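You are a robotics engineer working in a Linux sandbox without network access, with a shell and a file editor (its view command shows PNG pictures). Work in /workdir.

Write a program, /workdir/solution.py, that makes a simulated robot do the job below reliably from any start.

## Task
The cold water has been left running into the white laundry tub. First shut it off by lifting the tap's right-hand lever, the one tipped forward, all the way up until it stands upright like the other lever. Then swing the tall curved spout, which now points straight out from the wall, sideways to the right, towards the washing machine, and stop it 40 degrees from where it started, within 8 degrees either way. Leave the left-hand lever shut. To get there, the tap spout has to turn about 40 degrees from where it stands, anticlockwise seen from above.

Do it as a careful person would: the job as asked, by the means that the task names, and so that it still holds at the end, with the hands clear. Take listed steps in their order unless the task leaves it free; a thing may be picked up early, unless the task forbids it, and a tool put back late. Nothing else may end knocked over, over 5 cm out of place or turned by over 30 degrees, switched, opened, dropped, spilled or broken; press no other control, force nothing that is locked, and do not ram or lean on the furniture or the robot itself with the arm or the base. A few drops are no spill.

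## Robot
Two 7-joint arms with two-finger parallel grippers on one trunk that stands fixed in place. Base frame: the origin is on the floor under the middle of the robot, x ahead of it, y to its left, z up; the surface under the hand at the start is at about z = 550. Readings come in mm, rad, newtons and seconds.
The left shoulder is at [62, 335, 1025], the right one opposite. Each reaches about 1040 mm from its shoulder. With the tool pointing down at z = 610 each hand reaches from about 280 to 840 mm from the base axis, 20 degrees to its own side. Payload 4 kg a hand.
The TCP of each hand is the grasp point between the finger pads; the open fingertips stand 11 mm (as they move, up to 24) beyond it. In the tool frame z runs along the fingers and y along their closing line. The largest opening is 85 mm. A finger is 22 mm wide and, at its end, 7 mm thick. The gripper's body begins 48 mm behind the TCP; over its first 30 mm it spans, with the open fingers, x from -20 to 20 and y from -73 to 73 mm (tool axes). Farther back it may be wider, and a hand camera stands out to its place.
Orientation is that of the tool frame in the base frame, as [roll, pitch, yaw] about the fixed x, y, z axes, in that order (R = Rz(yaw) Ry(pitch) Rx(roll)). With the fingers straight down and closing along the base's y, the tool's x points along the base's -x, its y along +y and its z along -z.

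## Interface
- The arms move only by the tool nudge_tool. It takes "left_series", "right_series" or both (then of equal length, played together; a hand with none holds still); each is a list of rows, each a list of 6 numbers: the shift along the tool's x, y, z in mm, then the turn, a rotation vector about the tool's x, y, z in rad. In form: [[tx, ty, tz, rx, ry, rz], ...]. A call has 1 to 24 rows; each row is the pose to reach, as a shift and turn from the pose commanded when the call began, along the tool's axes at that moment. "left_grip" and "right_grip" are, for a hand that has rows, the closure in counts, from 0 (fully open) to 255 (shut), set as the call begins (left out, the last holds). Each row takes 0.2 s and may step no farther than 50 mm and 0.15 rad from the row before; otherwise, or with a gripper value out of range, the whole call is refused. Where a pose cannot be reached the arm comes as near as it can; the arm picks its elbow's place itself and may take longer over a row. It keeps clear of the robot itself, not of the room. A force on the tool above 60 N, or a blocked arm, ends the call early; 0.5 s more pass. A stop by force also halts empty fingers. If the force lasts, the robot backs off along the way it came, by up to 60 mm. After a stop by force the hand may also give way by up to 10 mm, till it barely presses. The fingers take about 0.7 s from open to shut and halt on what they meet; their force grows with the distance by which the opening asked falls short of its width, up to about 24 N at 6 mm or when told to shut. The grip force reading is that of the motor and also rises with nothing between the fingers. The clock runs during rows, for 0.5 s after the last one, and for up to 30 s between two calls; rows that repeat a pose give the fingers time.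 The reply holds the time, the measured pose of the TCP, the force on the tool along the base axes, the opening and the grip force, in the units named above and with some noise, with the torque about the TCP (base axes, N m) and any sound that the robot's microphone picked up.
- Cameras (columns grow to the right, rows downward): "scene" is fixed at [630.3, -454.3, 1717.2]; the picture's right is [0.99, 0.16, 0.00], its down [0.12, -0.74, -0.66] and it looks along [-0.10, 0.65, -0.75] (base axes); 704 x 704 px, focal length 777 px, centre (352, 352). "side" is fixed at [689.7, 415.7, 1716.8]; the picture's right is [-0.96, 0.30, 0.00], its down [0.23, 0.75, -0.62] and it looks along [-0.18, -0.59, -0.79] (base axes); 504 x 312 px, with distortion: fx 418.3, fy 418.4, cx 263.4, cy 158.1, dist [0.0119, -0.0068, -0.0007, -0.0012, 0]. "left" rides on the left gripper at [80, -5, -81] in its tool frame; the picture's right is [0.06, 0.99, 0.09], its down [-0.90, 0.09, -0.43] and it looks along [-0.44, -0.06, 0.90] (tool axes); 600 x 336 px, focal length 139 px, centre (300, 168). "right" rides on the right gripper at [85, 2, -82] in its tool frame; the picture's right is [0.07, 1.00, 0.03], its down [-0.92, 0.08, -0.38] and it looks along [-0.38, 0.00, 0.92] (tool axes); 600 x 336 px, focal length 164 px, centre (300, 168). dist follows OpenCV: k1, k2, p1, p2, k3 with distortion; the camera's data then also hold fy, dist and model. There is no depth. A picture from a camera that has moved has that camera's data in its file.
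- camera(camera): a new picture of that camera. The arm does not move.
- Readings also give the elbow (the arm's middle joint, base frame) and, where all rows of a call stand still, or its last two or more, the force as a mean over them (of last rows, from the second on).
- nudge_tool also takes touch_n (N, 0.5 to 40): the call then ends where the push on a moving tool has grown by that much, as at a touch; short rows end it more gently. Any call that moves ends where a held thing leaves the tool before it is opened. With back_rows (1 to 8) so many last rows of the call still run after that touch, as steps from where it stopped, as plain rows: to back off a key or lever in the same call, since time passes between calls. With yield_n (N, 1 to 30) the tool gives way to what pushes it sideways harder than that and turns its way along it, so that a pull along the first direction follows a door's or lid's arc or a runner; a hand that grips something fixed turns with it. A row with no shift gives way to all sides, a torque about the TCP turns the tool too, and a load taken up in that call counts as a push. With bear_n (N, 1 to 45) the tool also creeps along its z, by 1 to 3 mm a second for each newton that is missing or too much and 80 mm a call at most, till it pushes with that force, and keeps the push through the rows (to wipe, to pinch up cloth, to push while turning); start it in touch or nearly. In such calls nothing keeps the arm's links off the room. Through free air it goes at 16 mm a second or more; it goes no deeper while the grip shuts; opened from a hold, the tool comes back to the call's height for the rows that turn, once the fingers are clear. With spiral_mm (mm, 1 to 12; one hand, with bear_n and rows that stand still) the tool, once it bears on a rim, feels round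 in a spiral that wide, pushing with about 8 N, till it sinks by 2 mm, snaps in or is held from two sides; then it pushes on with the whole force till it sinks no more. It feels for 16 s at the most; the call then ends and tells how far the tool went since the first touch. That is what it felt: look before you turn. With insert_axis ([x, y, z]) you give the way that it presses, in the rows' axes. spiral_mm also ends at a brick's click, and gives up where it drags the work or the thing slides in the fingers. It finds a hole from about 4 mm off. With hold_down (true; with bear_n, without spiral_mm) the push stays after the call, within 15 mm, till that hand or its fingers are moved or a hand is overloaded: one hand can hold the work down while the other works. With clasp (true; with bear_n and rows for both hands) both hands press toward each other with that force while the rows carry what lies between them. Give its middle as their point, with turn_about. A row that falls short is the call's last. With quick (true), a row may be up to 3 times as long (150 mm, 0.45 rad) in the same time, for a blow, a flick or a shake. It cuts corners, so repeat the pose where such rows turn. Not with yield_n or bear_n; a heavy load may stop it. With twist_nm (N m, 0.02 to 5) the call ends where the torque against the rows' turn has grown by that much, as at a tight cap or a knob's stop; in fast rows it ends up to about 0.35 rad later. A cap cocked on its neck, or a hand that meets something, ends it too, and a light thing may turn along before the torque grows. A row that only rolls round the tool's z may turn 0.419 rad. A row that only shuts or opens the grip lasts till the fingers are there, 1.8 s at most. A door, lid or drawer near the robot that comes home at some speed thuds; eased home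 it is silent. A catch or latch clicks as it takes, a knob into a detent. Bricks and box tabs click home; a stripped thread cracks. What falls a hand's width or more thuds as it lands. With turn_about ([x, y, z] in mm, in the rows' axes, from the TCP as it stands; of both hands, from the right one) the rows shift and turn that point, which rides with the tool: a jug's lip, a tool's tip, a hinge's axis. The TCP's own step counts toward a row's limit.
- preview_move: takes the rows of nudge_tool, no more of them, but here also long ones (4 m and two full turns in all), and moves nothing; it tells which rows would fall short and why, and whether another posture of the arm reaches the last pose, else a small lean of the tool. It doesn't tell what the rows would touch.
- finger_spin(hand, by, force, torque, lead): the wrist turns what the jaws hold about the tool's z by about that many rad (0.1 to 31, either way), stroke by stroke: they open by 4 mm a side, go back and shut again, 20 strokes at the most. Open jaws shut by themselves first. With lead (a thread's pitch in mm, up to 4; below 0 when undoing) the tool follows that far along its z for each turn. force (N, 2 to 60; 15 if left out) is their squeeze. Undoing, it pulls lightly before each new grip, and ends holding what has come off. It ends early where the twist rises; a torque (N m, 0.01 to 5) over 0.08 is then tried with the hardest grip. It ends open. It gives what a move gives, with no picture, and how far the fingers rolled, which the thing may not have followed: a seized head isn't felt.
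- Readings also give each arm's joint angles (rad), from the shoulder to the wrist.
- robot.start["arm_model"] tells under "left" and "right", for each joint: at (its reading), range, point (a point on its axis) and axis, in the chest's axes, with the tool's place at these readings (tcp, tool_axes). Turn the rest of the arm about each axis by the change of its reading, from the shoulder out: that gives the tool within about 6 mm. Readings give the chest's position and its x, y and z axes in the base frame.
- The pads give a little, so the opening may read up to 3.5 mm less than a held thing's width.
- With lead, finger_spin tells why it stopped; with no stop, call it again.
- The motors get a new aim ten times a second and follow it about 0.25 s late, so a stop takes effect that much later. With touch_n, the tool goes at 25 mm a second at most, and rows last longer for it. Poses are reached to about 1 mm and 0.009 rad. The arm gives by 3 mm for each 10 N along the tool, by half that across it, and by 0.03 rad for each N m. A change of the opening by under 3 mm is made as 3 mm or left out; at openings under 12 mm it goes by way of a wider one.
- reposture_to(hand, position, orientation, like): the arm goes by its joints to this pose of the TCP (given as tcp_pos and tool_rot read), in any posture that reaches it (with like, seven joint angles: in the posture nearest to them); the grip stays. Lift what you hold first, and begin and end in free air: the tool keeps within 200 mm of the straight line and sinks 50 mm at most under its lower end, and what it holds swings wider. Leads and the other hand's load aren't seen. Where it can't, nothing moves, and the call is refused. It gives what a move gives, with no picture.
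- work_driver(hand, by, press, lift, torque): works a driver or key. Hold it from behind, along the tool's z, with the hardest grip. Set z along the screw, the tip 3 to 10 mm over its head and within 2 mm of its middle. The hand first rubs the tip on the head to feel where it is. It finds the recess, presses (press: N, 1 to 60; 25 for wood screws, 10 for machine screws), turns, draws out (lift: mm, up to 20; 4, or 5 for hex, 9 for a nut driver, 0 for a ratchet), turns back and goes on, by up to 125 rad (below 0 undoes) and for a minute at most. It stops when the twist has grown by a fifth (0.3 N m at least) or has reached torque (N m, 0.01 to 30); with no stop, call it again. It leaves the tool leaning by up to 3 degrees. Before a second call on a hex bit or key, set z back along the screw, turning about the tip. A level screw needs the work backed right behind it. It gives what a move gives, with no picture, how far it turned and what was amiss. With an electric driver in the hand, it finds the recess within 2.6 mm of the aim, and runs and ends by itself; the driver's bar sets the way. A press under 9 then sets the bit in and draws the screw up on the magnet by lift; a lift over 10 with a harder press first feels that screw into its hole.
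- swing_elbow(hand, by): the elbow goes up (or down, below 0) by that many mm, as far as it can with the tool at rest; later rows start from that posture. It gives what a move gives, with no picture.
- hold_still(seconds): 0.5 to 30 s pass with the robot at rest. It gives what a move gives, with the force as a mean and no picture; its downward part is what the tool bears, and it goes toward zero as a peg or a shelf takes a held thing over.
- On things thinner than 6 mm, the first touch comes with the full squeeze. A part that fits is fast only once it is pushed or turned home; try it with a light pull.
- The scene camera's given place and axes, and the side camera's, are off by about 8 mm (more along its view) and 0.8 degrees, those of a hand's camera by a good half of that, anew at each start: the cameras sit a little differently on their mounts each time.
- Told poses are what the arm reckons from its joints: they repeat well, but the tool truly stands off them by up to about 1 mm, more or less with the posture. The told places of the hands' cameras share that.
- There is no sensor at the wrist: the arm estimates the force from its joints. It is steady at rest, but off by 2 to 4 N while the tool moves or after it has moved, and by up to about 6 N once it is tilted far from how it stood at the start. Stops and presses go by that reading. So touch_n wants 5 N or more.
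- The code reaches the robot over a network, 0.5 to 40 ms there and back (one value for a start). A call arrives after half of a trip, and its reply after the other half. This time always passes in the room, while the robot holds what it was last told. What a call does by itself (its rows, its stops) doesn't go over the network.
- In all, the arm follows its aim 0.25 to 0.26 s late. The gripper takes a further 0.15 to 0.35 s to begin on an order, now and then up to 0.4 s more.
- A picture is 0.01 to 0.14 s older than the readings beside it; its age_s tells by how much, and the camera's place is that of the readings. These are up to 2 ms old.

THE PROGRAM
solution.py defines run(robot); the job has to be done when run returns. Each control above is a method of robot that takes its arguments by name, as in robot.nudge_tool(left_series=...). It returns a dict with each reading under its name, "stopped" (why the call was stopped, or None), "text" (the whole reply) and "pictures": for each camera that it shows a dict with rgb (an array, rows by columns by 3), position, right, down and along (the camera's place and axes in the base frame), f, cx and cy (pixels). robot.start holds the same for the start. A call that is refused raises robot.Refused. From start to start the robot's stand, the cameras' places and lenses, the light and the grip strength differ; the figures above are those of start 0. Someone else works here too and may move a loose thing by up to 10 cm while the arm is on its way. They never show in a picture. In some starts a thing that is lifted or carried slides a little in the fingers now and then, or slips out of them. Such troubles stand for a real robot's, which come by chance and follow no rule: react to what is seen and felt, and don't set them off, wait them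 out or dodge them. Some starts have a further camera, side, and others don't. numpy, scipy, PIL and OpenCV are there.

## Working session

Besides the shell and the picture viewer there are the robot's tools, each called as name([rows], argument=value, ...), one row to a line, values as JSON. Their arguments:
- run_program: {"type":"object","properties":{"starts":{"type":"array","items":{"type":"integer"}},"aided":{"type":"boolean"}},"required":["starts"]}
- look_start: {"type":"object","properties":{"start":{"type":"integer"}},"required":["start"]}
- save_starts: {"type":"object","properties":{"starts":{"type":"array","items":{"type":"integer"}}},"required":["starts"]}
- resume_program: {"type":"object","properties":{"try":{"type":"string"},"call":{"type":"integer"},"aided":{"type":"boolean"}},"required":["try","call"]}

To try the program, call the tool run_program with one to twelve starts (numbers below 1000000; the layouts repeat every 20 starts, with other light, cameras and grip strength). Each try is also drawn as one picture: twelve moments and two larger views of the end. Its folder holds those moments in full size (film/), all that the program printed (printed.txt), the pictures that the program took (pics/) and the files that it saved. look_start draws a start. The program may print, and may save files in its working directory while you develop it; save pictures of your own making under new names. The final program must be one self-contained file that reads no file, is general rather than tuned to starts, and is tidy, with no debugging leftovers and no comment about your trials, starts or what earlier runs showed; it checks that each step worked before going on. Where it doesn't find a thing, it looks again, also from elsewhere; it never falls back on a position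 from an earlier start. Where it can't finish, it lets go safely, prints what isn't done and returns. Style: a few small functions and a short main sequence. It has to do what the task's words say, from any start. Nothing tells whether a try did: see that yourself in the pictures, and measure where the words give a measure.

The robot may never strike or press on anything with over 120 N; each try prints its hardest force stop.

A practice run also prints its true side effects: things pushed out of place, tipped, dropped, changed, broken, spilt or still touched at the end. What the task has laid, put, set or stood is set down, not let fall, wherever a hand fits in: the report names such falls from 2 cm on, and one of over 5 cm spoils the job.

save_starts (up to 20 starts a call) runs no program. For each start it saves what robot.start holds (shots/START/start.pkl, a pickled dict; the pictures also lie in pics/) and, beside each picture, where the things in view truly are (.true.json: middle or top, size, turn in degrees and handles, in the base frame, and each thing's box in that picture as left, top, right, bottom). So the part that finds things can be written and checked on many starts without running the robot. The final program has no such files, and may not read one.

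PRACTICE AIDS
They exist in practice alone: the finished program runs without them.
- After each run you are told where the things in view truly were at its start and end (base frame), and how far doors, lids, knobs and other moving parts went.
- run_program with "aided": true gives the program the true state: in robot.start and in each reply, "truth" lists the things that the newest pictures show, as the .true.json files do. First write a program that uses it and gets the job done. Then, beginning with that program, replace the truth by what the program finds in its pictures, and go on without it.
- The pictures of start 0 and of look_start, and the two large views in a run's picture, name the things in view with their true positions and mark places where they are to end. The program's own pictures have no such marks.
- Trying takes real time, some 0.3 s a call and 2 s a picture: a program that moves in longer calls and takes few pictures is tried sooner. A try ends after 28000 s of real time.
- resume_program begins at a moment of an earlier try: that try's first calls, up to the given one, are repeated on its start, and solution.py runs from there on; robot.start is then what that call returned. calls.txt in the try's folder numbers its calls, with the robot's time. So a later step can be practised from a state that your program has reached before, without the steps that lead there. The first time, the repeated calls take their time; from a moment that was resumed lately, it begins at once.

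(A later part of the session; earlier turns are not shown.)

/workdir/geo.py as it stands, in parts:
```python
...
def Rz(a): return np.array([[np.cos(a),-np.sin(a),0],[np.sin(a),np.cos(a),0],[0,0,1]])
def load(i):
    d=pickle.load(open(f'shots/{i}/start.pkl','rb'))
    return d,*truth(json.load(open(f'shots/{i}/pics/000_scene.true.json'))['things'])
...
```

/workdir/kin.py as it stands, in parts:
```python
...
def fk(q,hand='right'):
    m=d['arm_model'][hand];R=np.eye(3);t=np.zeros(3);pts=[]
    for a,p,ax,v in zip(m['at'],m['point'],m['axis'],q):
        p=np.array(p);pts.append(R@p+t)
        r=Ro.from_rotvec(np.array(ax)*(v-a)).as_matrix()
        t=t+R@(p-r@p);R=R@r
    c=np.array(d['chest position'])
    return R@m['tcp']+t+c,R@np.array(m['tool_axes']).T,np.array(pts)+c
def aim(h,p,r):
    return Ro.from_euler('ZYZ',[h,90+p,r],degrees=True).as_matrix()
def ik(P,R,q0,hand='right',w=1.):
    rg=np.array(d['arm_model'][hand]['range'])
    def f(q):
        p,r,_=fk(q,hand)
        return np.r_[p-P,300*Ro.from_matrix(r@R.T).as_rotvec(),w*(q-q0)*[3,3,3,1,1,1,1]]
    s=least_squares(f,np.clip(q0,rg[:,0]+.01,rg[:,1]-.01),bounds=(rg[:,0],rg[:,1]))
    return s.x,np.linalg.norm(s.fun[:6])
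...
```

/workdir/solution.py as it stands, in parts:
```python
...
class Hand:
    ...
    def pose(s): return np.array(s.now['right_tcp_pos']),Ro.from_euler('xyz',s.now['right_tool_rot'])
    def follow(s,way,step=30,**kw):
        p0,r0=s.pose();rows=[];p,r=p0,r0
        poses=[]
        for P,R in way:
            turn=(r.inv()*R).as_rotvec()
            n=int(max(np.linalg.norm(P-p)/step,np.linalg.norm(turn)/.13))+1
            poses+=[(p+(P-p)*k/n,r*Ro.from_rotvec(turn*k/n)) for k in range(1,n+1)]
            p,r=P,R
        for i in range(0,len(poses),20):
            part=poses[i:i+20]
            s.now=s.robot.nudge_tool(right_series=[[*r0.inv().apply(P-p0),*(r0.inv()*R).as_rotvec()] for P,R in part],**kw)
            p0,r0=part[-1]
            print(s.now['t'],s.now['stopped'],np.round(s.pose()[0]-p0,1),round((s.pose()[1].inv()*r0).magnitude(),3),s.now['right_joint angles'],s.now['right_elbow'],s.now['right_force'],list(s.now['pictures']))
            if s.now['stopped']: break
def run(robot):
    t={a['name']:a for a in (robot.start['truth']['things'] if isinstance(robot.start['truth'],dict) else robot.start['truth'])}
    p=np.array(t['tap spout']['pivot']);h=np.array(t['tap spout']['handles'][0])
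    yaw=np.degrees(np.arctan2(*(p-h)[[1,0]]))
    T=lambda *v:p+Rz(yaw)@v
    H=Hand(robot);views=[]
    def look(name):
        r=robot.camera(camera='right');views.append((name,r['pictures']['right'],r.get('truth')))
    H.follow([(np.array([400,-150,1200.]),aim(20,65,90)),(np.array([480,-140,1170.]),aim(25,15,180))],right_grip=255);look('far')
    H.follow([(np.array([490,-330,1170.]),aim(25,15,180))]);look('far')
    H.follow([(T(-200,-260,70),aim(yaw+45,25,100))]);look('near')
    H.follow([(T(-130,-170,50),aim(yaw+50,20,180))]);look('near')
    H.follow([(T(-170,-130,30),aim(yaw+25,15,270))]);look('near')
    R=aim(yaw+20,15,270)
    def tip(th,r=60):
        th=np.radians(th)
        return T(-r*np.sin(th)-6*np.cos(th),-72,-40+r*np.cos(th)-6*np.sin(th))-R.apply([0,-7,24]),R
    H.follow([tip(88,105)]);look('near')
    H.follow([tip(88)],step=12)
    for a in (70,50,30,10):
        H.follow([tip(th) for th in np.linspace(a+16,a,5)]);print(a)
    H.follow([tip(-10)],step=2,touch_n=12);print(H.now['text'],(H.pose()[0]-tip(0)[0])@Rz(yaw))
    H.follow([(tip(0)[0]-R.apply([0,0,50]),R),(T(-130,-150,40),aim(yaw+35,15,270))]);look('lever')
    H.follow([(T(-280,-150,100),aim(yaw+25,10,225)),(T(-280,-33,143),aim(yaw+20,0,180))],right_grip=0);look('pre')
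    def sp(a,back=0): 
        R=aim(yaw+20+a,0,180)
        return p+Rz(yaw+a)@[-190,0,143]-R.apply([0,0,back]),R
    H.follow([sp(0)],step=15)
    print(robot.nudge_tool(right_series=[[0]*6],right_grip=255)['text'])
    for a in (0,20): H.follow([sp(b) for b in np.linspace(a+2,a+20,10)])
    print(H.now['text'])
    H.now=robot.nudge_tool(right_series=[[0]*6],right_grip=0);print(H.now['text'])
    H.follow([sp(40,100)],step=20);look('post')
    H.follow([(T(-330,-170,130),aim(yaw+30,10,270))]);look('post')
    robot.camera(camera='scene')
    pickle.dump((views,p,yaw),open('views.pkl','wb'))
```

```bash
cd /workdir; cat > plan.py <<'E'
from kin import *
np.set_printoptions(precision=2,suppress=True,linewidth=200)
res={}
for i in range(20):
    s,p,yaw,_=load(i);Y=np.degrees(yaw);T=lambda *v:p+Rz(yaw)@v
    q=np.array(s['right_joint angles'])
    for name,P,h,pi,r in [('n1',T(-190,-290,80),40,10,100),('n2',T(-150,-190,60),45,10,180),('n3',T(-160,-130,30),25,15,270),('under',T(-85,-80,-35),20,15,270),('up',T(-30,-80,25),20,15,270),('n2b',T(-150,-190,60),45,10,180),
        ('pre',T(-244,-45,143),40,0,180),('sp0',T(-190,0,143),40,0,180),('sp1',T(-146,-122,143),80,0,180),('back',T(-160,-200,143),80,0,180),('end',T(-220,-270,140),55,0,180)]:
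        q1,e=ik(P,aim(Y+h,pi,r),np.array([.3,.7,0,2.1,0,-1,np.radians(180-r)]))
        if name in('n1','n2','n3') and i in(0,5,11):
            print(i,name,[np.round((fk(q+(q1-q)*t)[0]-p)@Rz(yaw)).astype(int).tolist() for t in np.linspace(0,1,7)])
        q=q1;pts=fk(q)[2]
        res.setdefault(name,[]).append(np.r_[q,e,pts[3][2],pts[5][2]])
for k,v in res.items(): print(k,'\n  ',np.min(v,0),'\n  ',np.max(v,0))
E
python3 plan.py
```

```text
0 n1 [[-445, -223, 253], [-288, -254, 186], [-169, -307, 142], [-99, -343, 110], [-82, -345, 80], [-118, -320, 62], [-190, -290, 80]]
0 n2 [[-190, -290, 80], [-182, -275, 76], [-174, -259, 73], [-167, -243, 70], [-161, -226, 66], [-155, -208, 63], [-150, -190, 60]]
0 n3 [[-150, -190, 60], [-142, -176, 64], [-138, -164, 64], [-137, -154, 60], [-141, -145, 54], [-148, -137, 43], [-160, -130, 30]]
5 n1 [[-488, -161, 252], [-306, -205, 196], [-169, -279, 167], [-89, -331, 145], [-69, -341, 110], [-108, -320, 76], [-190, -290, 80]]
5 n2 [[-190, -290, 80], [-182, -275, 77], [-174, -259, 73], [-167, -243, 70], [-161, -226, 66], [-155, -208, 63], [-150, -190, 60]]
5 n3 [[-150, -190, 60], [-142, -176, 63], [-138, -163, 64], [-137, -153, 60], [-141, -144, 53], [-148, -136, 43], [-160, -130, 30]]
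11 n1 [[-492, -232, 253], [-341, -256, 190], [-220, -298, 150], [-141, -327, 122], [-111, -331, 97], [-129, -313, 78], [-190, -290, 80]]
11 n2 [[-190, -290, 80], [-182, -274, 76], [-175, -258, 73], [-168, -242, 70], [-161, -225, 66], [-155, -208, 63], [-150, -190, 60]]
11 n3 [[-150, -190, 60], [-143, -177, 65], [-139, -166, 66], [-138, -156, 62], [-141, -147, 55], [-149, -138, 44], [-160, -130, 30]]
n1 
   [  -0.27    0.55    0.13    1.83    0.68   -1.45    0.78    0.01 1339.   1074.79] 
   [   0.09    0.72    0.39    2.3     1.2    -1.13    1.1     0.02 1382.23 1093.81]
n2 
   [  -0.1     0.65    0.04    1.66    0.62   -1.32   -0.62    0.01 1309.16 1054.72] 
   [   0.21    0.83    0.27    2.14    1.04   -1.     -0.3     0.02 1358.72 1073.74]
n3 
   [   0.19    0.62   -0.1     1.84   -0.31   -1.08   -1.66    0.   1326.32 1051.02] 
   [   0.49    0.77    0.07    2.29    0.22   -0.77   -1.35    0.01 1366.7  1070.04]
under 
   [   0.29    0.86   -0.1     1.51   -0.5    -1.03   -1.57    0.01 1246.81  986.  ] 
   [   0.56    1.02    0.01    2.01   -0.04   -0.69   -1.22    0.02 1298.65 1005.02]
up 
   [   0.25    0.77   -0.07    1.29   -0.56   -0.77   -1.59    0.   1255.37 1045.98] 
   [   0.53    0.99    0.03    1.83    0.02   -0.45   -1.12    0.02 1325.7  1065.02]
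n2b 
   [  -0.1     0.65    0.04    1.66    0.62   -1.32   -0.62    0.01 1309.16 1054.72] 
   [   0.21    0.83    0.27    2.14    1.04   -1.     -0.3     0.02 1358.72 1073.74]
pre 
   [   0.25    0.48   -0.16    1.97   -0.08   -1.33   -0.17    0.   1360.56 1083.89] 
   [   0.54    0.65    0.02    2.4     0.41   -1.03    0.14    0.01 1397.87 1102.91]
sp0 
   [   0.29    0.55   -0.16    1.74   -0.08   -1.18   -0.18    0.   1334.84 1083.9 ] 
   [   0.55    0.74   -0.01    2.19    0.38   -0.89    0.14    0.01 1383.46 1102.92]
sp1 
   [  -0.13    0.81    0.12    0.86    1.29   -1.71   -1.18    0.02 1210.05 1084.08] 
   [   0.17    1.11    0.26    1.54    1.43   -1.37   -0.8     0.04 1313.29 1103.08]
back 
   [  -0.25    0.8     0.16    0.89    1.34   -1.85   -1.17    0.02 1214.13 1084.08] 
   [   0.07    1.1     0.32    1.57    1.5    -1.51   -0.78    0.04 1315.54 1103.08]
end 
   [  -0.32    0.57    0.18    1.7     0.99   -1.75   -0.72    0.01 1327.47 1081.  ] 
   [   0.03    0.76    0.42    2.19    1.39   -1.41   -0.43    0.02 1377.17 1100.01]
```

```bash
cd /workdir; python3 - <<'E'
s=open('solution.py').read()
s=s.replace("def run(robot):",'''    def go(s,P,h,p,r,like=None):
        like=like or [.3,.7,0,2.1,0,-1,np.radians(180-r)]
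        s.now=s.robot.reposture_to(hand='right',position=list(P),orientation=list(aim(h,p,r).as_euler('xyz')),like=like)
        print(s.now['t'],'GO',s.now['stopped'],np.round(s.pose()[0]-P,1),round((s.pose()[1].inv()*aim(h,p,r)).magnitude(),3),s.now['right_joint angles'],s.now['right_elbow'],s.now['right_force'])
def run(robot):''')
a=s.index("    H.follow([(np.array([400");b=s.index("    R=aim(yaw+20,15,270)")
s=s[:a]+'''    H.go(T(-290,-250,180),yaw+20,35,60,[.2,.15,0,2.1,0,0,1.9]);look('mid')
    H.go(T(-190,-290,80),yaw+45,10,100);look('near')
    H.go(T(-150,-190,60),yaw+45,10,180);look('near')
    H.go(T(-160,-130,30),yaw+25,15,270);look('near')
'''+s[b:]
a=s.index("    H.follow([(tip(0)[0]-R");b=s.index("    pickle.dump")
s=s[:a]+'''    H.follow([(tip(0)[0]-R.apply([0,0,50]),R),(T(-130,-130,40),aim(yaw+25,15,270))]);look('lever')
    H.go(T(-150,-190,60),yaw+45,10,180);look('lever')
    def sp(a,back=0): 
        R=aim(yaw+40+a,0,180)
        return p+Rz(yaw+a)@[-190,0,143]-R.apply([0,0,back]),R
    H.follow([sp(0,70)],right_grip=0);look('pre')
    H.follow([sp(0)],step=15)
    print(robot.nudge_tool(right_series=[[0]*6],right_grip=255)['right_width'])
    H.follow([sp(b) for b in np.linspace(2,40,20)])
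    H.now=robot.nudge_tool(right_series=[[0]*6],right_grip=0)
    H.follow([sp(40,80)],step=20);look('post')
    H.follow([(T(-220,-270,140),aim(yaw+55,0,180))]);look('post')
'''+s[b:]
s=s.replace("print(H.now['text'],","print(").replace(",list(s.now['pictures'])","").replace(";print(a)","")
open('solution.py','w').write(s)
E
```

```text
(no output)
```

run_program(starts=[0,5,11], aided=true)

```text
start 0: the program ran to its end; ended at 55 s after 30 calls; force stops 0; side effects: none; picture: runs/004_start0/film.png
truly, at the start (base frame, mm): cold tap middle [780.0, 4.0, 917.0], turned to 70.0 degrees (shut 0.0, open 85.0); tap spout middle [723.0, 69.0, 1130.0], turned to 0.0 degrees (shut 0.0, open 60.0)
truly, at the end (base frame, mm): cold tap middle [780.0, 4.0, 917.0], turned to 69.7 degrees (shut 0.0, open 85.0); tap spout middle [740.0, 19.0, 1130.0], turned to 39.9 degrees (shut 0.0, open 60.0); laundry tablet middle [639.0, -330.0, 864.0], turned -86.0 degrees; washer hot valve middle [763.0, -422.0, 1088.0], turned to 90.0 degrees (shut 0.0, open 90.0); laundry tablet middle [642.0, -378.0, 864.0], turned -77.0 degrees; laundry tablet tray middle [642.0, -378.0, 859.0], turned -86.0 degrees; laundry tablet middle [646.0, -426.0, 864.0], turned -68.0 degrees; washer cold valve middle [760.0, -522.0, 1088.0], turned to 90.0 degrees (shut 0.0, open 90.0); hot tap middle [803.0, 130.0, 930.0], turned to 0.0 degrees (shut 0.0, open 85.0)
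truly, parts that move: cold tap turns from 0 (shut) to 85 (open) degrees: 70 at the start, 69.7 to 70 on the way, 69.7 at the end; tap spout turns from 0 (shut) to 60 (open) degrees: 0 at the start, 0 to 39.9 on the way, 39.9 at the end; washer hot valve turns from 0 (shut) to 90 (open) degrees: 90 at the start, 90 to 90 on the way, 90 at the end; washer cold valve turns from 0 (shut) to 90 (open) degrees: 90 at the start, 90 to 90 on the way, 90 at the end; hot tap turns from 0 (shut) to 85 (open) degrees: 0 at the start, 0 to 0 on the way, 0 at the end; washing machine soap drawer slides from 0 (shut) to 200 (open) mm: 0 at the start, 0 to 0 on the way, 0 at the end
5.4 GO None [0.1 0.  0.2] 0.002 [0.344, -0.162, -0.014, 2.169, 0.182, 0.178, 1.892] [-2.9, -358.0, 1440.0] [-3.7, -1.4, 3.3]
10.2 GO None [ 0.3 -0.5 -0.6] 0.005 [-0.325, 0.571, -0.04, 2.222, 1.129, -1.213, 1.082] [273.9, -407.9, 1379.0] [-4.8, 0.5, 5.0]
13.8 GO None [-0.1  0.5 -0.1] 0.003 [-0.426, 0.761, -0.613, 2.122, 0.752, -0.862, 0.073] [318.9, -454.8, 1332.0] [-8.1, -0.6, 3.9]
19.1 GO None [-0.4 -0.  -0.1] 0.003 [0.41, 0.646, -0.077, 2.218, -0.086, -1.035, -1.499] [294.0, -233.8, 1360.9] [-4.3, 0.7, 3.7]
20.5 None [ 0.1  0.1 -0.7] 0.003 [0.55, 0.885, -0.08, 2.023, -0.328, -1.103, -1.435] [340.0, -164.0, 1290.8] [-5.9, -1.8, 2.3]
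22.1 None [ 0.4 -0.4  0.2] 0.003 [0.496, 0.911, -0.07, 1.899, -0.274, -0.997, -1.426] [354.8, -177.0, 1283.1] [-6.1, -1.8, 2.6]
23.8 None [0.  0.4 1.2] 0.006 [0.497, 0.867, -0.068, 1.897, -0.29, -0.951, -1.403] [344.2, -182.1, 1298.0] [-5.4, -1.1, 4.2]
25.3 None [ 0.1  0.2 -0.3] 0.006 [0.48, 0.836, -0.072, 1.876, -0.272, -0.908, -1.4] [338.8, -191.0, 1306.9] [-6.3, 0.0, 2.1]
26.8 None [-0.3 -0.2 -0.2] 0.005 [0.478, 0.81, -0.047, 1.833, -0.264, -0.826, -1.407] [332.9, -193.9, 1315.2] [-6.1, -1.2, 2.1]
28.4 None [-1.9  0.5 -3.4] 0.009 [0.468, 0.813, -0.044, 1.775, -0.265, -0.766, -1.395] [335.0, -197.2, 1313.9] [-10.5, -2.0, -0.8]
31.3 None [ 1.6 -1.1  4.7] 0.005 [0.44, 0.827, -0.047, 1.702, -0.239, -0.719, -1.395] [343.1, -203.1, 1310.0] [-6.6, -3.7, 4.5]
[12.15316864 -1.03931488  4.8498237 ]
33.8 None [ 1.   0.9 -1.1] 0.005 [0.361, 0.651, -0.098, 2.122, -0.063, -0.944, -1.487] [299.9, -245.0, 1360.0] [-5.4, 1.1, 2.8]
39.8 GO None [0.  0.6 0.1] 0.002 [-0.417, 0.759, -0.602, 2.126, 0.75, -0.876, 0.068] [319.9, -451.9, 1332.0] [-4.8, -0.6, 5.7]
41.8 None [-0.2 -0.1 -0.7] 0.002 [0.093, 0.627, -0.667, 2.297, 0.007, -1.241, 0.372] [303.0, -314.1, 1368.0] [-6.2, -1.5, 4.7]
43.4 None [ 0.4  0.1 -0.2] 0.004 [0.138, 0.707, -0.656, 2.073, 0.002, -1.096, 0.408] [329.1, -300.0, 1347.0] [-7.3, -1.3, 4.2]
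22.4
50.2 None [-1.4  1.2 -0.5] 0.008 [-0.456, 0.955, -0.749, 1.529, 1.847, -0.984, -0.82] [362.8, -486.1, 1271.9] [-4.8, 4.6, 6.9]
53.0 None [-0.9  0.3 -1. ] 0.004 [-0.602, 0.939, -0.724, 1.553, 1.936, -1.117, -0.85] [334.0, -526.9, 1277.0] [-6.4, 1.5, 5.6]
54.5 None [-0.1 -0.1  0.1] 0.004 [-0.918, 0.756, -0.838, 2.162, 1.354, -0.942, -0.232] [227.2, -560.8, 1333.7] [-6.3, 1.5, 5.7]

start 5: the program ran to its end; ended at 53 s after 30 calls; force stops 0; side effects: none; picture: runs/004_start5/film.png
truly, at the start (base frame, mm): cold tap middle [807.0, -141.0, 918.0], turned to 70.0 degrees (shut 0.0, open 85.0); tap spout middle [756.0, -71.0, 1131.0], turned to 0.0 degrees (shut 0.0, open 60.0)
truly, at the end (base frame, mm): cold tap middle [807.0, -141.0, 918.0], turned to 69.8 degrees (shut 0.0, open 85.0); tap spout middle [768.0, -123.0, 1131.0], turned to 40.1 degrees (shut 0.0, open 60.0); laundry tablet middle [637.0, -462.0, 866.0], turned -91.0 degrees; washer hot valve middle [753.0, -564.0, 1089.0], turned to 90.0 degrees (shut 0.0, open 90.0); laundry tablet middle [636.0, -510.0, 866.0], turned -82.0 degrees; laundry tablet tray middle [636.0, -510.0, 861.0], turned -91.0 degrees; laundry tablet middle [636.0, -558.0, 866.0], turned -73.0 degrees; washer cold valve middle [741.0, -663.0, 1089.0], turned to 90.0 degrees (shut 0.0, open 90.0); hot tap middle [841.0, -17.0, 931.0], turned to 0.0 degrees (shut 0.0, open 85.0)
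truly, parts that move: cold tap turns from 0 (shut) to 85 (open) degrees: 70 at the start, 69.8 to 70 on the way, 69.8 at the end; tap spout turns from 0 (shut) to 60 (open) degrees: 0 at the start, 0 to 40.2 on the way, 40.1 at the end; washer hot valve turns from 0 (shut) to 90 (open) degrees: 90 at the start, 90 to 90 on the way, 90 at the end; washer cold valve turns from 0 (shut) to 90 (open) degrees: 90 at the start, 90 to 90 on the way, 90 at the end; hot tap turns from 0 (shut) to 85 (open) degrees: 0 at the start, 0 to 0 on the way, 0 at the end; washing machine soap drawer slides from 0 (shut) to 200 (open) mm: 0 at the start, 0 to 0 on the way, 0 at the end
5.3 GO None [-0.3 -0.2  0.7] 0.003 [0.707, -0.262, 0.63, 2.194, -0.105, 0.216, 2.398] [-16.2, -402.9, 1431.9] [-0.2, 1.7, 1.2]
11.4 GO None [-0.1  0.1  0.2] 0.005 [-0.122, 0.681, 0.651, 2.124, 1.253, -1.649, 0.866] [325.1, -369.1, 1348.9] [1.4, 2.9, 2.2]
16.2 GO None [-0.1 -0.4 -0.1] 0.004 [0.134, 0.738, 0.613, 2.107, 0.99, -1.522, -0.545] [344.2, -298.1, 1334.0] [0.6, 3.1, 1.1]
19.9 GO None [-0.2  0.4  0.5] 0.004 [0.134, 0.625, -0.019, 2.285, 0.176, -1.082, -1.602] [303.9, -301.9, 1365.9] [1.5, 3.6, 2.8]
21.2 None [ 0.1 -0.2 -1.7] 0.002 [0.293, 0.866, -0.042, 2.133, -0.103, -1.169, -1.524] [368.1, -243.1, 1298.0] [1.8, 3.4, 1.4]
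22.6 None [ 0.1 -0.8  1. ] 0.003 [0.248, 0.883, -0.038, 1.998, -0.056, -1.049, -1.527] [376.9, -254.9, 1291.8] [1.1, 3.2, 2.2]
24.1 None [ 0.4  0.3 -0.2] 0.007 [0.25, 0.841, -0.038, 1.995, -0.065, -1.002, -1.513] [365.2, -258.0, 1304.9] [0.9, 3.8, 1.8]
25.6 None [-0.5  0.7  0.9] 0.003 [0.251, 0.798, -0.024, 1.972, -0.051, -0.937, -1.536] [352.9, -260.1, 1319.0] [1.5, 3.4, 1.6]
27.1 None [-0.4 -0.7  0.1] 0.008 [0.243, 0.78, -0.023, 1.925, -0.054, -0.874, -1.532] [348.0, -263.9, 1324.1] [0.2, 2.8, 1.3]
28.6 None [-1.2  0.5 -3.9] 0.008 [0.218, 0.784, -0.031, 1.862, -0.017, -0.806, -1.541] [351.0, -270.9, 1322.9] [-2.6, 4.9, -0.9]
31.5 None [ 1.6 -1.2  4.7] 0.005 [0.197, 0.794, -0.035, 1.785, 0.003, -0.747, -1.543] [355.0, -277.0, 1320.1] [1.3, -1.1, 3.1]
[12.21563561 -1.03540265  4.8498237 ]
33.4 None [-0.6  1.6 -2.3] 0.004 [0.08, 0.628, -0.066, 2.187, 0.199, -0.984, -1.593] [306.9, -316.0, 1364.9] [0.9, 3.8, 1.7]
37.2 GO None [-0.2 -0.2 -0.2] 0.004 [0.143, 0.735, 0.623, 2.105, 0.995, -1.517, -0.552] [343.0, -296.1, 1334.2] [1.0, 4.2, 2.3]
39.8 None [ 0.8 -0.3  1. ] 0.004 [0.604, 0.504, 0.483, 2.41, 0.4, -1.403, -0.319] [233.1, -218.1, 1392.2] [1.0, 4.4, 1.8]
41.4 None [-0.2  0.5 -0.6] 0.008 [0.634, 0.583, 0.443, 2.206, 0.325, -1.274, -0.351] [251.9, -196.1, 1374.1] [0.4, 4.1, 2.5]
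22.4
47.4 None [-0.2 -1.   0.2] 0.01 [-0.031, 0.869, 0.445, 1.47, 1.347, -1.817, -0.876] [383.0, -346.1, 1294.1] [-1.2, 6.7, 2.6]
51.2 None [-0.5  0.5 -0.2] 0.004 [-0.276, 0.852, 0.264, 1.461, 1.529, -1.815, -0.834] [363.9, -421.8, 1301.1] [0.5, 6.2, 1.5]
53.3 None [1.  0.2 0.4] 0.008 [-0.367, 0.625, 0.342, 2.061, 1.398, -1.707, -0.51] [289.0, -424.2, 1365.0] [0.2, 6.8, 2.4]

start 11: the program ran to its end; ended at 53 s after 30 calls; force stops 0; side effects: none; picture: runs/004_start11/film.png
truly, at the start (base frame, mm): cold tap middle [824.0, 120.0, 908.0], turned to 70.0 degrees (shut 0.0, open 85.0); tap spout middle [761.0, 179.0, 1121.0], turned to 0.0 degrees (shut 0.0, open 60.0)
truly, at the end (base frame, mm): cold tap middle [824.0, 120.0, 908.0], turned to 69.6 degrees (shut 0.0, open 85.0); tap spout middle [782.0, 131.0, 1121.0], turned to 39.2 degrees (shut 0.0, open 60.0); laundry tablet middle [721.0, -228.0, 855.0], turned -80.0 degrees; washer hot valve middle [855.0, -305.0, 1079.0], turned to 90.0 degrees (shut 0.0, open 90.0); laundry tablet middle [730.0, -275.0, 855.0], turned -71.0 degrees; laundry tablet tray middle [730.0, -275.0, 850.0], turned -80.0 degrees; laundry tablet middle [739.0, -322.0, 855.0], turned -62.0 degrees; washer cold valve middle [863.0, -405.0, 1079.0], turned to 90.0 degrees (shut 0.0, open 90.0); hot tap middle [834.0, 248.0, 921.0], turned to 0.0 degrees (shut 0.0, open 85.0)
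truly, parts that move: cold tap turns from 0 (shut) to 85 (open) degrees: 70 at the start, 69.6 to 70 on the way, 69.6 at the end; tap spout turns from 0 (shut) to 60 (open) degrees: 0 at the start, -0.3 to 39.2 on the way, 39.2 at the end; washer hot valve turns from 0 (shut) to 90 (open) degrees: 90 at the start, 90 to 90 on the way, 90 at the end; washer cold valve turns from 0 (shut) to 90 (open) degrees: 90 at the start, 90 to 90 on the way, 90 at the end; hot tap turns from 0 (shut) to 85 (open) degrees: 0 at the start, 0 to 0 on the way, 0 at the end; washing machine soap drawer slides from 0 (shut) to 200 (open) mm: 0 at the start, 0 to 0 on the way, 0 at the end
5.5 GO None [-0.3 -0.1  0.4] 0.002 [0.454, 0.077, 0.0, 1.972, 0.152, 0.136, 1.929] [91.0, -320.8, 1443.8] [0.3, 0.0, 0.5]
11.2 GO None [ 0.4 -0.  -0.3] 0.004 [0.517, 0.84, 0.867, 1.984, 0.906, -1.588, 0.634] [338.9, -180.1, 1302.1] [-0.4, 0.0, 0.0]
16.0 GO None [-0.  -0.2 -0.2] 0.004 [-0.298, 0.949, -0.77, 1.817, 0.737, -0.62, 0.138] [382.1, -436.8, 1274.0] [0.2, -0.1, -1.7]
21.3 GO None [-0.3  0.3 -0.2] 0.005 [0.461, 0.768, -0.122, 1.908, -0.07, -0.846, -1.449] [324.0, -205.1, 1328.0] [0.3, -0.2, 0.8]
22.6 None [ 0.8 -0.7 -0. ] 0.008 [0.621, 0.979, -0.063, 1.7, -0.316, -0.871, -1.379] [347.0, -131.1, 1259.9] [0.2, 0.0, 2.3]
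23.9 None [-0.   0.1 -0. ] 0.005 [0.574, 1.03, -0.063, 1.557, -0.264, -0.778, -1.372] [365.9, -139.1, 1241.9] [-2.5, 0.7, 0.9]
25.5 None [-0.8  0.9  0.4] 0.005 [0.572, 0.99, -0.065, 1.555, -0.278, -0.733, -1.36] [358.0, -144.1, 1255.9] [-0.8, 0.6, 0.2]
27.0 None [ 0.2 -0.2 -0.5] 0.006 [0.572, 0.969, -0.056, 1.527, -0.298, -0.689, -1.339] [354.3, -147.0, 1263.8] [-0.7, -0.1, 0.0]
28.5 None [-0.1 -0.6  0.8] 0.005 [0.555, 0.956, -0.058, 1.478, -0.283, -0.628, -1.332] [355.0, -154.1, 1267.9] [-1.0, 0.6, 0.5]
30.0 None [-0.3  0.3 -3.4] 0.012 [0.553, 0.969, -0.031, 1.405, -0.272, -0.546, -1.351] [357.1, -152.0, 1264.1] [-3.8, -0.1, -2.1]
32.6 stopped in row 10 (right hand): the force on the tool changed by as much as was asked; the commanded pose now lies on the row's line, as far along as the tool got [-8.7 -0.2 -9.6] 0.027 [0.548, 0.988, -0.026, 1.351, -0.279, -0.497, -1.337] [363.1, -152.1, 1256.9] [-0.4, 0.5, -3.2]
[ 1.79909897  0.47915019 -9.4501763 ]
34.2 None [-1.6  0.6  0.4] 0.002 [0.419, 0.777, -0.15, 1.81, -0.056, -0.752, -1.435] [331.0, -214.9, 1326.1] [0.4, 0.3, 1.5]
39.5 GO None [ 0.2 -0.2 -0.3] 0.003 [-0.29, 0.942, -0.756, 1.815, 0.744, -0.623, 0.119] [382.0, -432.9, 1276.1] [-0.4, 1.3, -1.6]
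41.4 None [-0.7 -0.3  0.7] 0.001 [0.148, 0.775, -0.709, 2.007, 0.082, -1.04, 0.435] [349.0, -293.8, 1327.8] [-0.6, -1.2, 0.2]
42.9 None [ 0.3  0.2 -0.1] 0.004 [0.225, 0.86, -0.682, 1.765, 0.075, -0.895, 0.452] [370.0, -266.0, 1302.1] [-0.3, -1.3, 0.8]
22.4
49.1 None [-1.9  0.8 -0.9] 0.003 [-0.218, 1.152, -0.822, 1.127, 2.08, -0.955, -1.079] [431.9, -420.1, 1200.2] [-2.9, 0.2, -0.6]
51.8 None [-0.8  0.5 -0.1] 0.003 [-0.363, 1.131, -0.82, 1.187, 2.121, -1.056, -1.075] [411.1, -471.0, 1207.9] [0.2, 0.1, -0.7]
53.3 None [ 1.1 -0.4 -0.2] 0.004 [-0.754, 1.056, -1.126, 1.892, 1.419, -0.55, -0.225] [318.9, -585.1, 1237.1] [-0.6, 1.3, -0.1]
```

```bash
cd /workdir; cat > show.py <<'E'
import pickle,numpy as np,cv2,sys
v,p,y=pickle.load(open(sys.argv[1]+'/views.pkl','rb'))
ims=[a[1]['rgb'][:,:,::-1] for a in v]
while len(ims)%3: ims.append(ims[0]*0)
cv2.imwrite('pics/z.png',np.vstack([np.hstack(ims[r:r+3]) for r in range(0,len(ims),3)]))
E
python3 show.py runs/004_start5
```

```text
(no output)
```

View /workdir/pics/z.png

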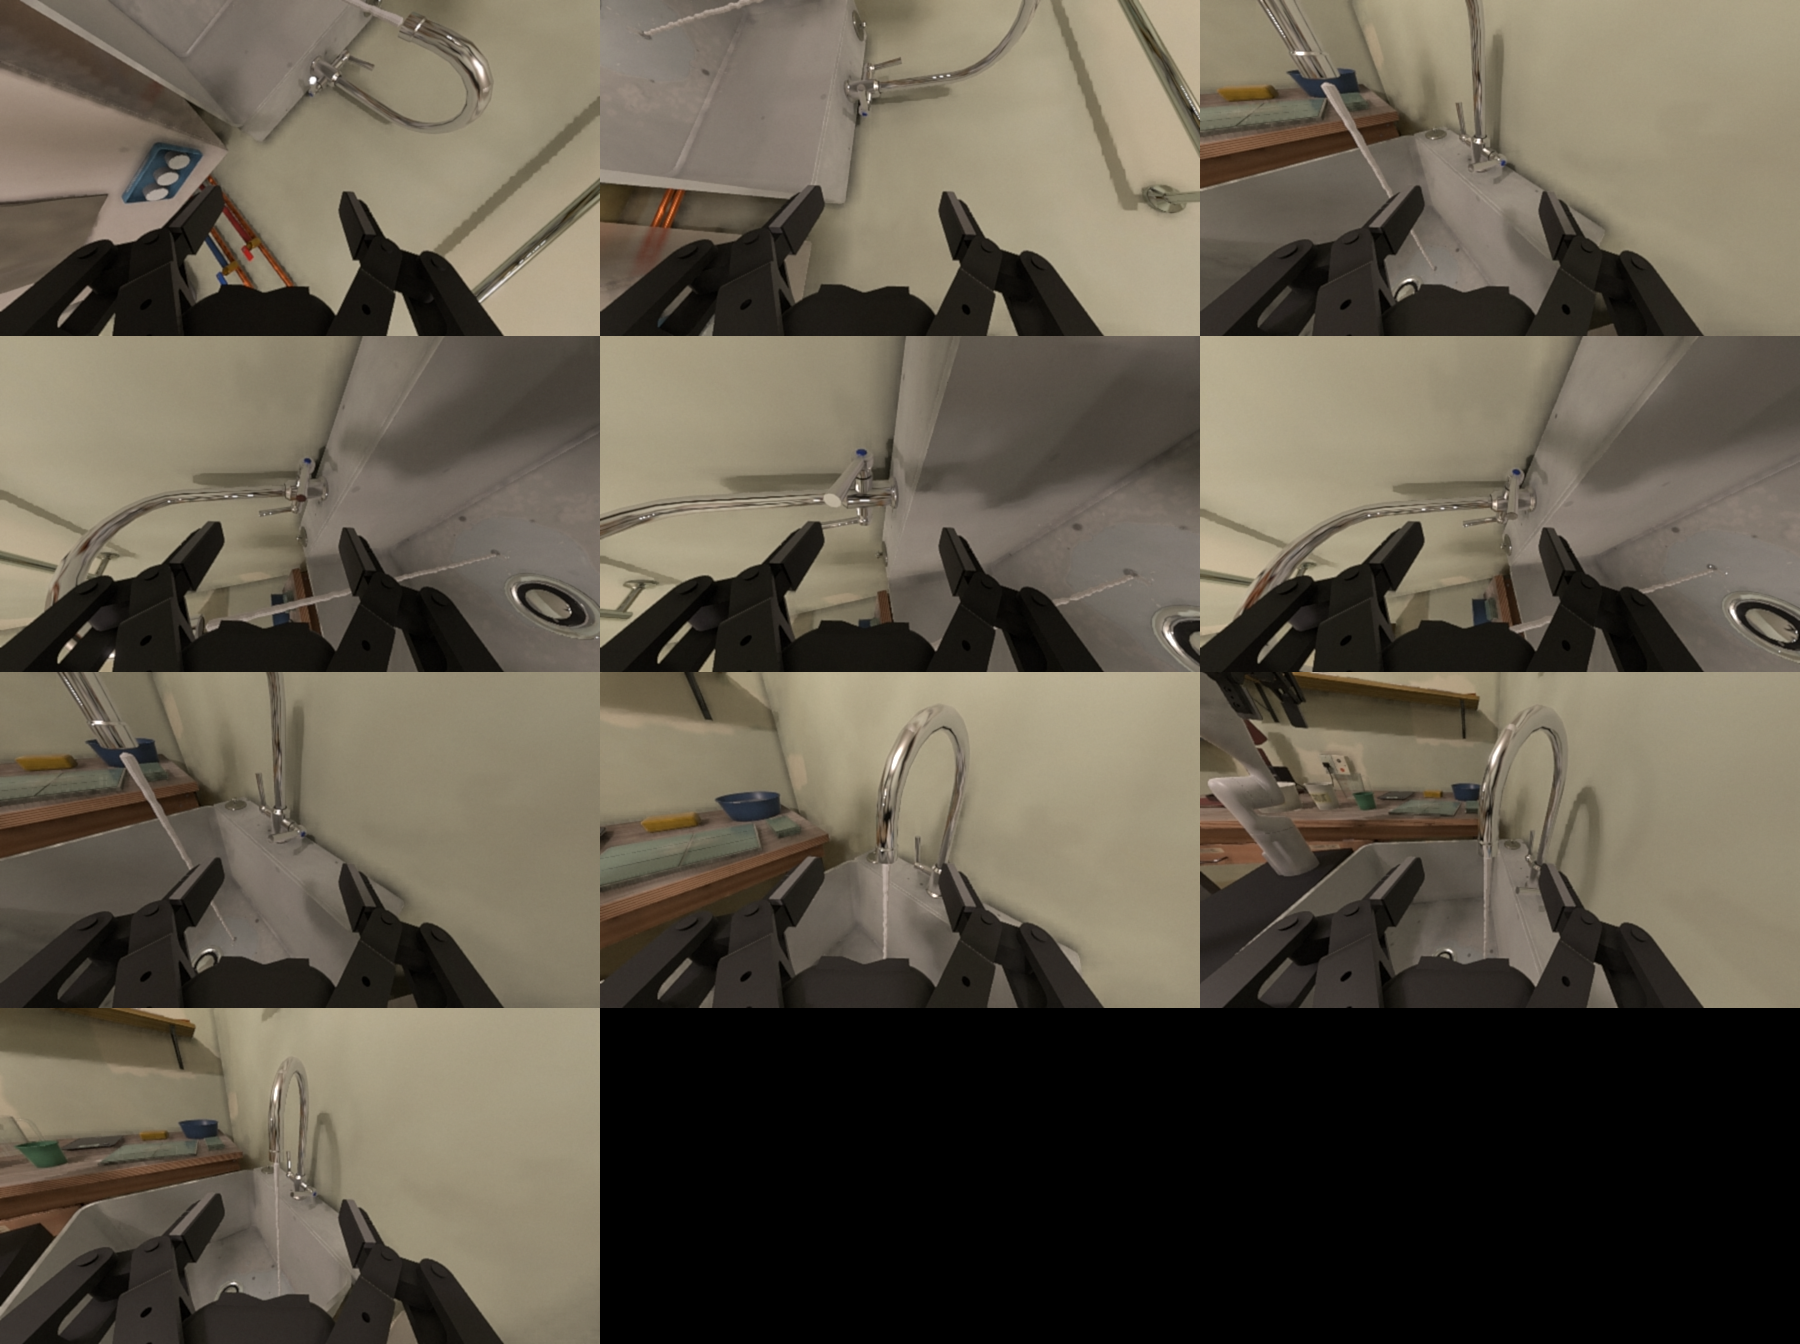

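```bash
cd /workdir; python3 - <<'E'
s=open('solution.py').read()
a=s.index("    H.go(T(-290");b=s.index("    R=aim(yaw+20,15,270)")
s=s[:a]+'''    H.go(T(-290,-250,180),yaw+40,35,75,[.0,.15,0,2.1,0,0,1.7]);look('a')
    H.go(T(-190,-270,80),yaw+60,10,100);look('b')
    H.follow([(T(-190,-200,130),aim(yaw+50,5,180))],right_grip=255);look('c')
    H.follow([(T(-115,-120,30),aim(yaw+40,10,270))]);look('d')
'''+s[b:]
s=s.replace("H.follow([tip(88,105)]);look('near')","H.follow([tip(88,115)]);look('e')")
s=s.replace("(T(-130,-130,40),aim(yaw+25,15,270))]);look('lever')","(T(-115,-120,30),aim(yaw+40,10,270))]);look('f')")
s=s.replace("H.go(T(-150,-190,60),yaw+45,10,180);look('lever')","H.follow([(T(-190,-200,130),aim(yaw+50,5,180))]);look('g')")
s=s.replace("look('pre')","look('h')").replace("step=20);look('post')","step=20);look('i')").replace("H.follow([(T(-220,-270,140),aim(yaw+55,0,180))]);look('post')","H.follow([(T(-240,-240,140),aim(yaw+50,0,180))]);look('j')")
s=s.replace("print(s.now['t'],s.now['stopped'],","print(s.now['t'],str(s.now['stopped'])[:18],").replace("def run(robot):","def run(robot):\n    import sys;sys.stdout=open('log.txt','w',buffering=1)")
open('solution.py','w').write(s)
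E
cp solution.py collect.py
```

```text
(no output)
```

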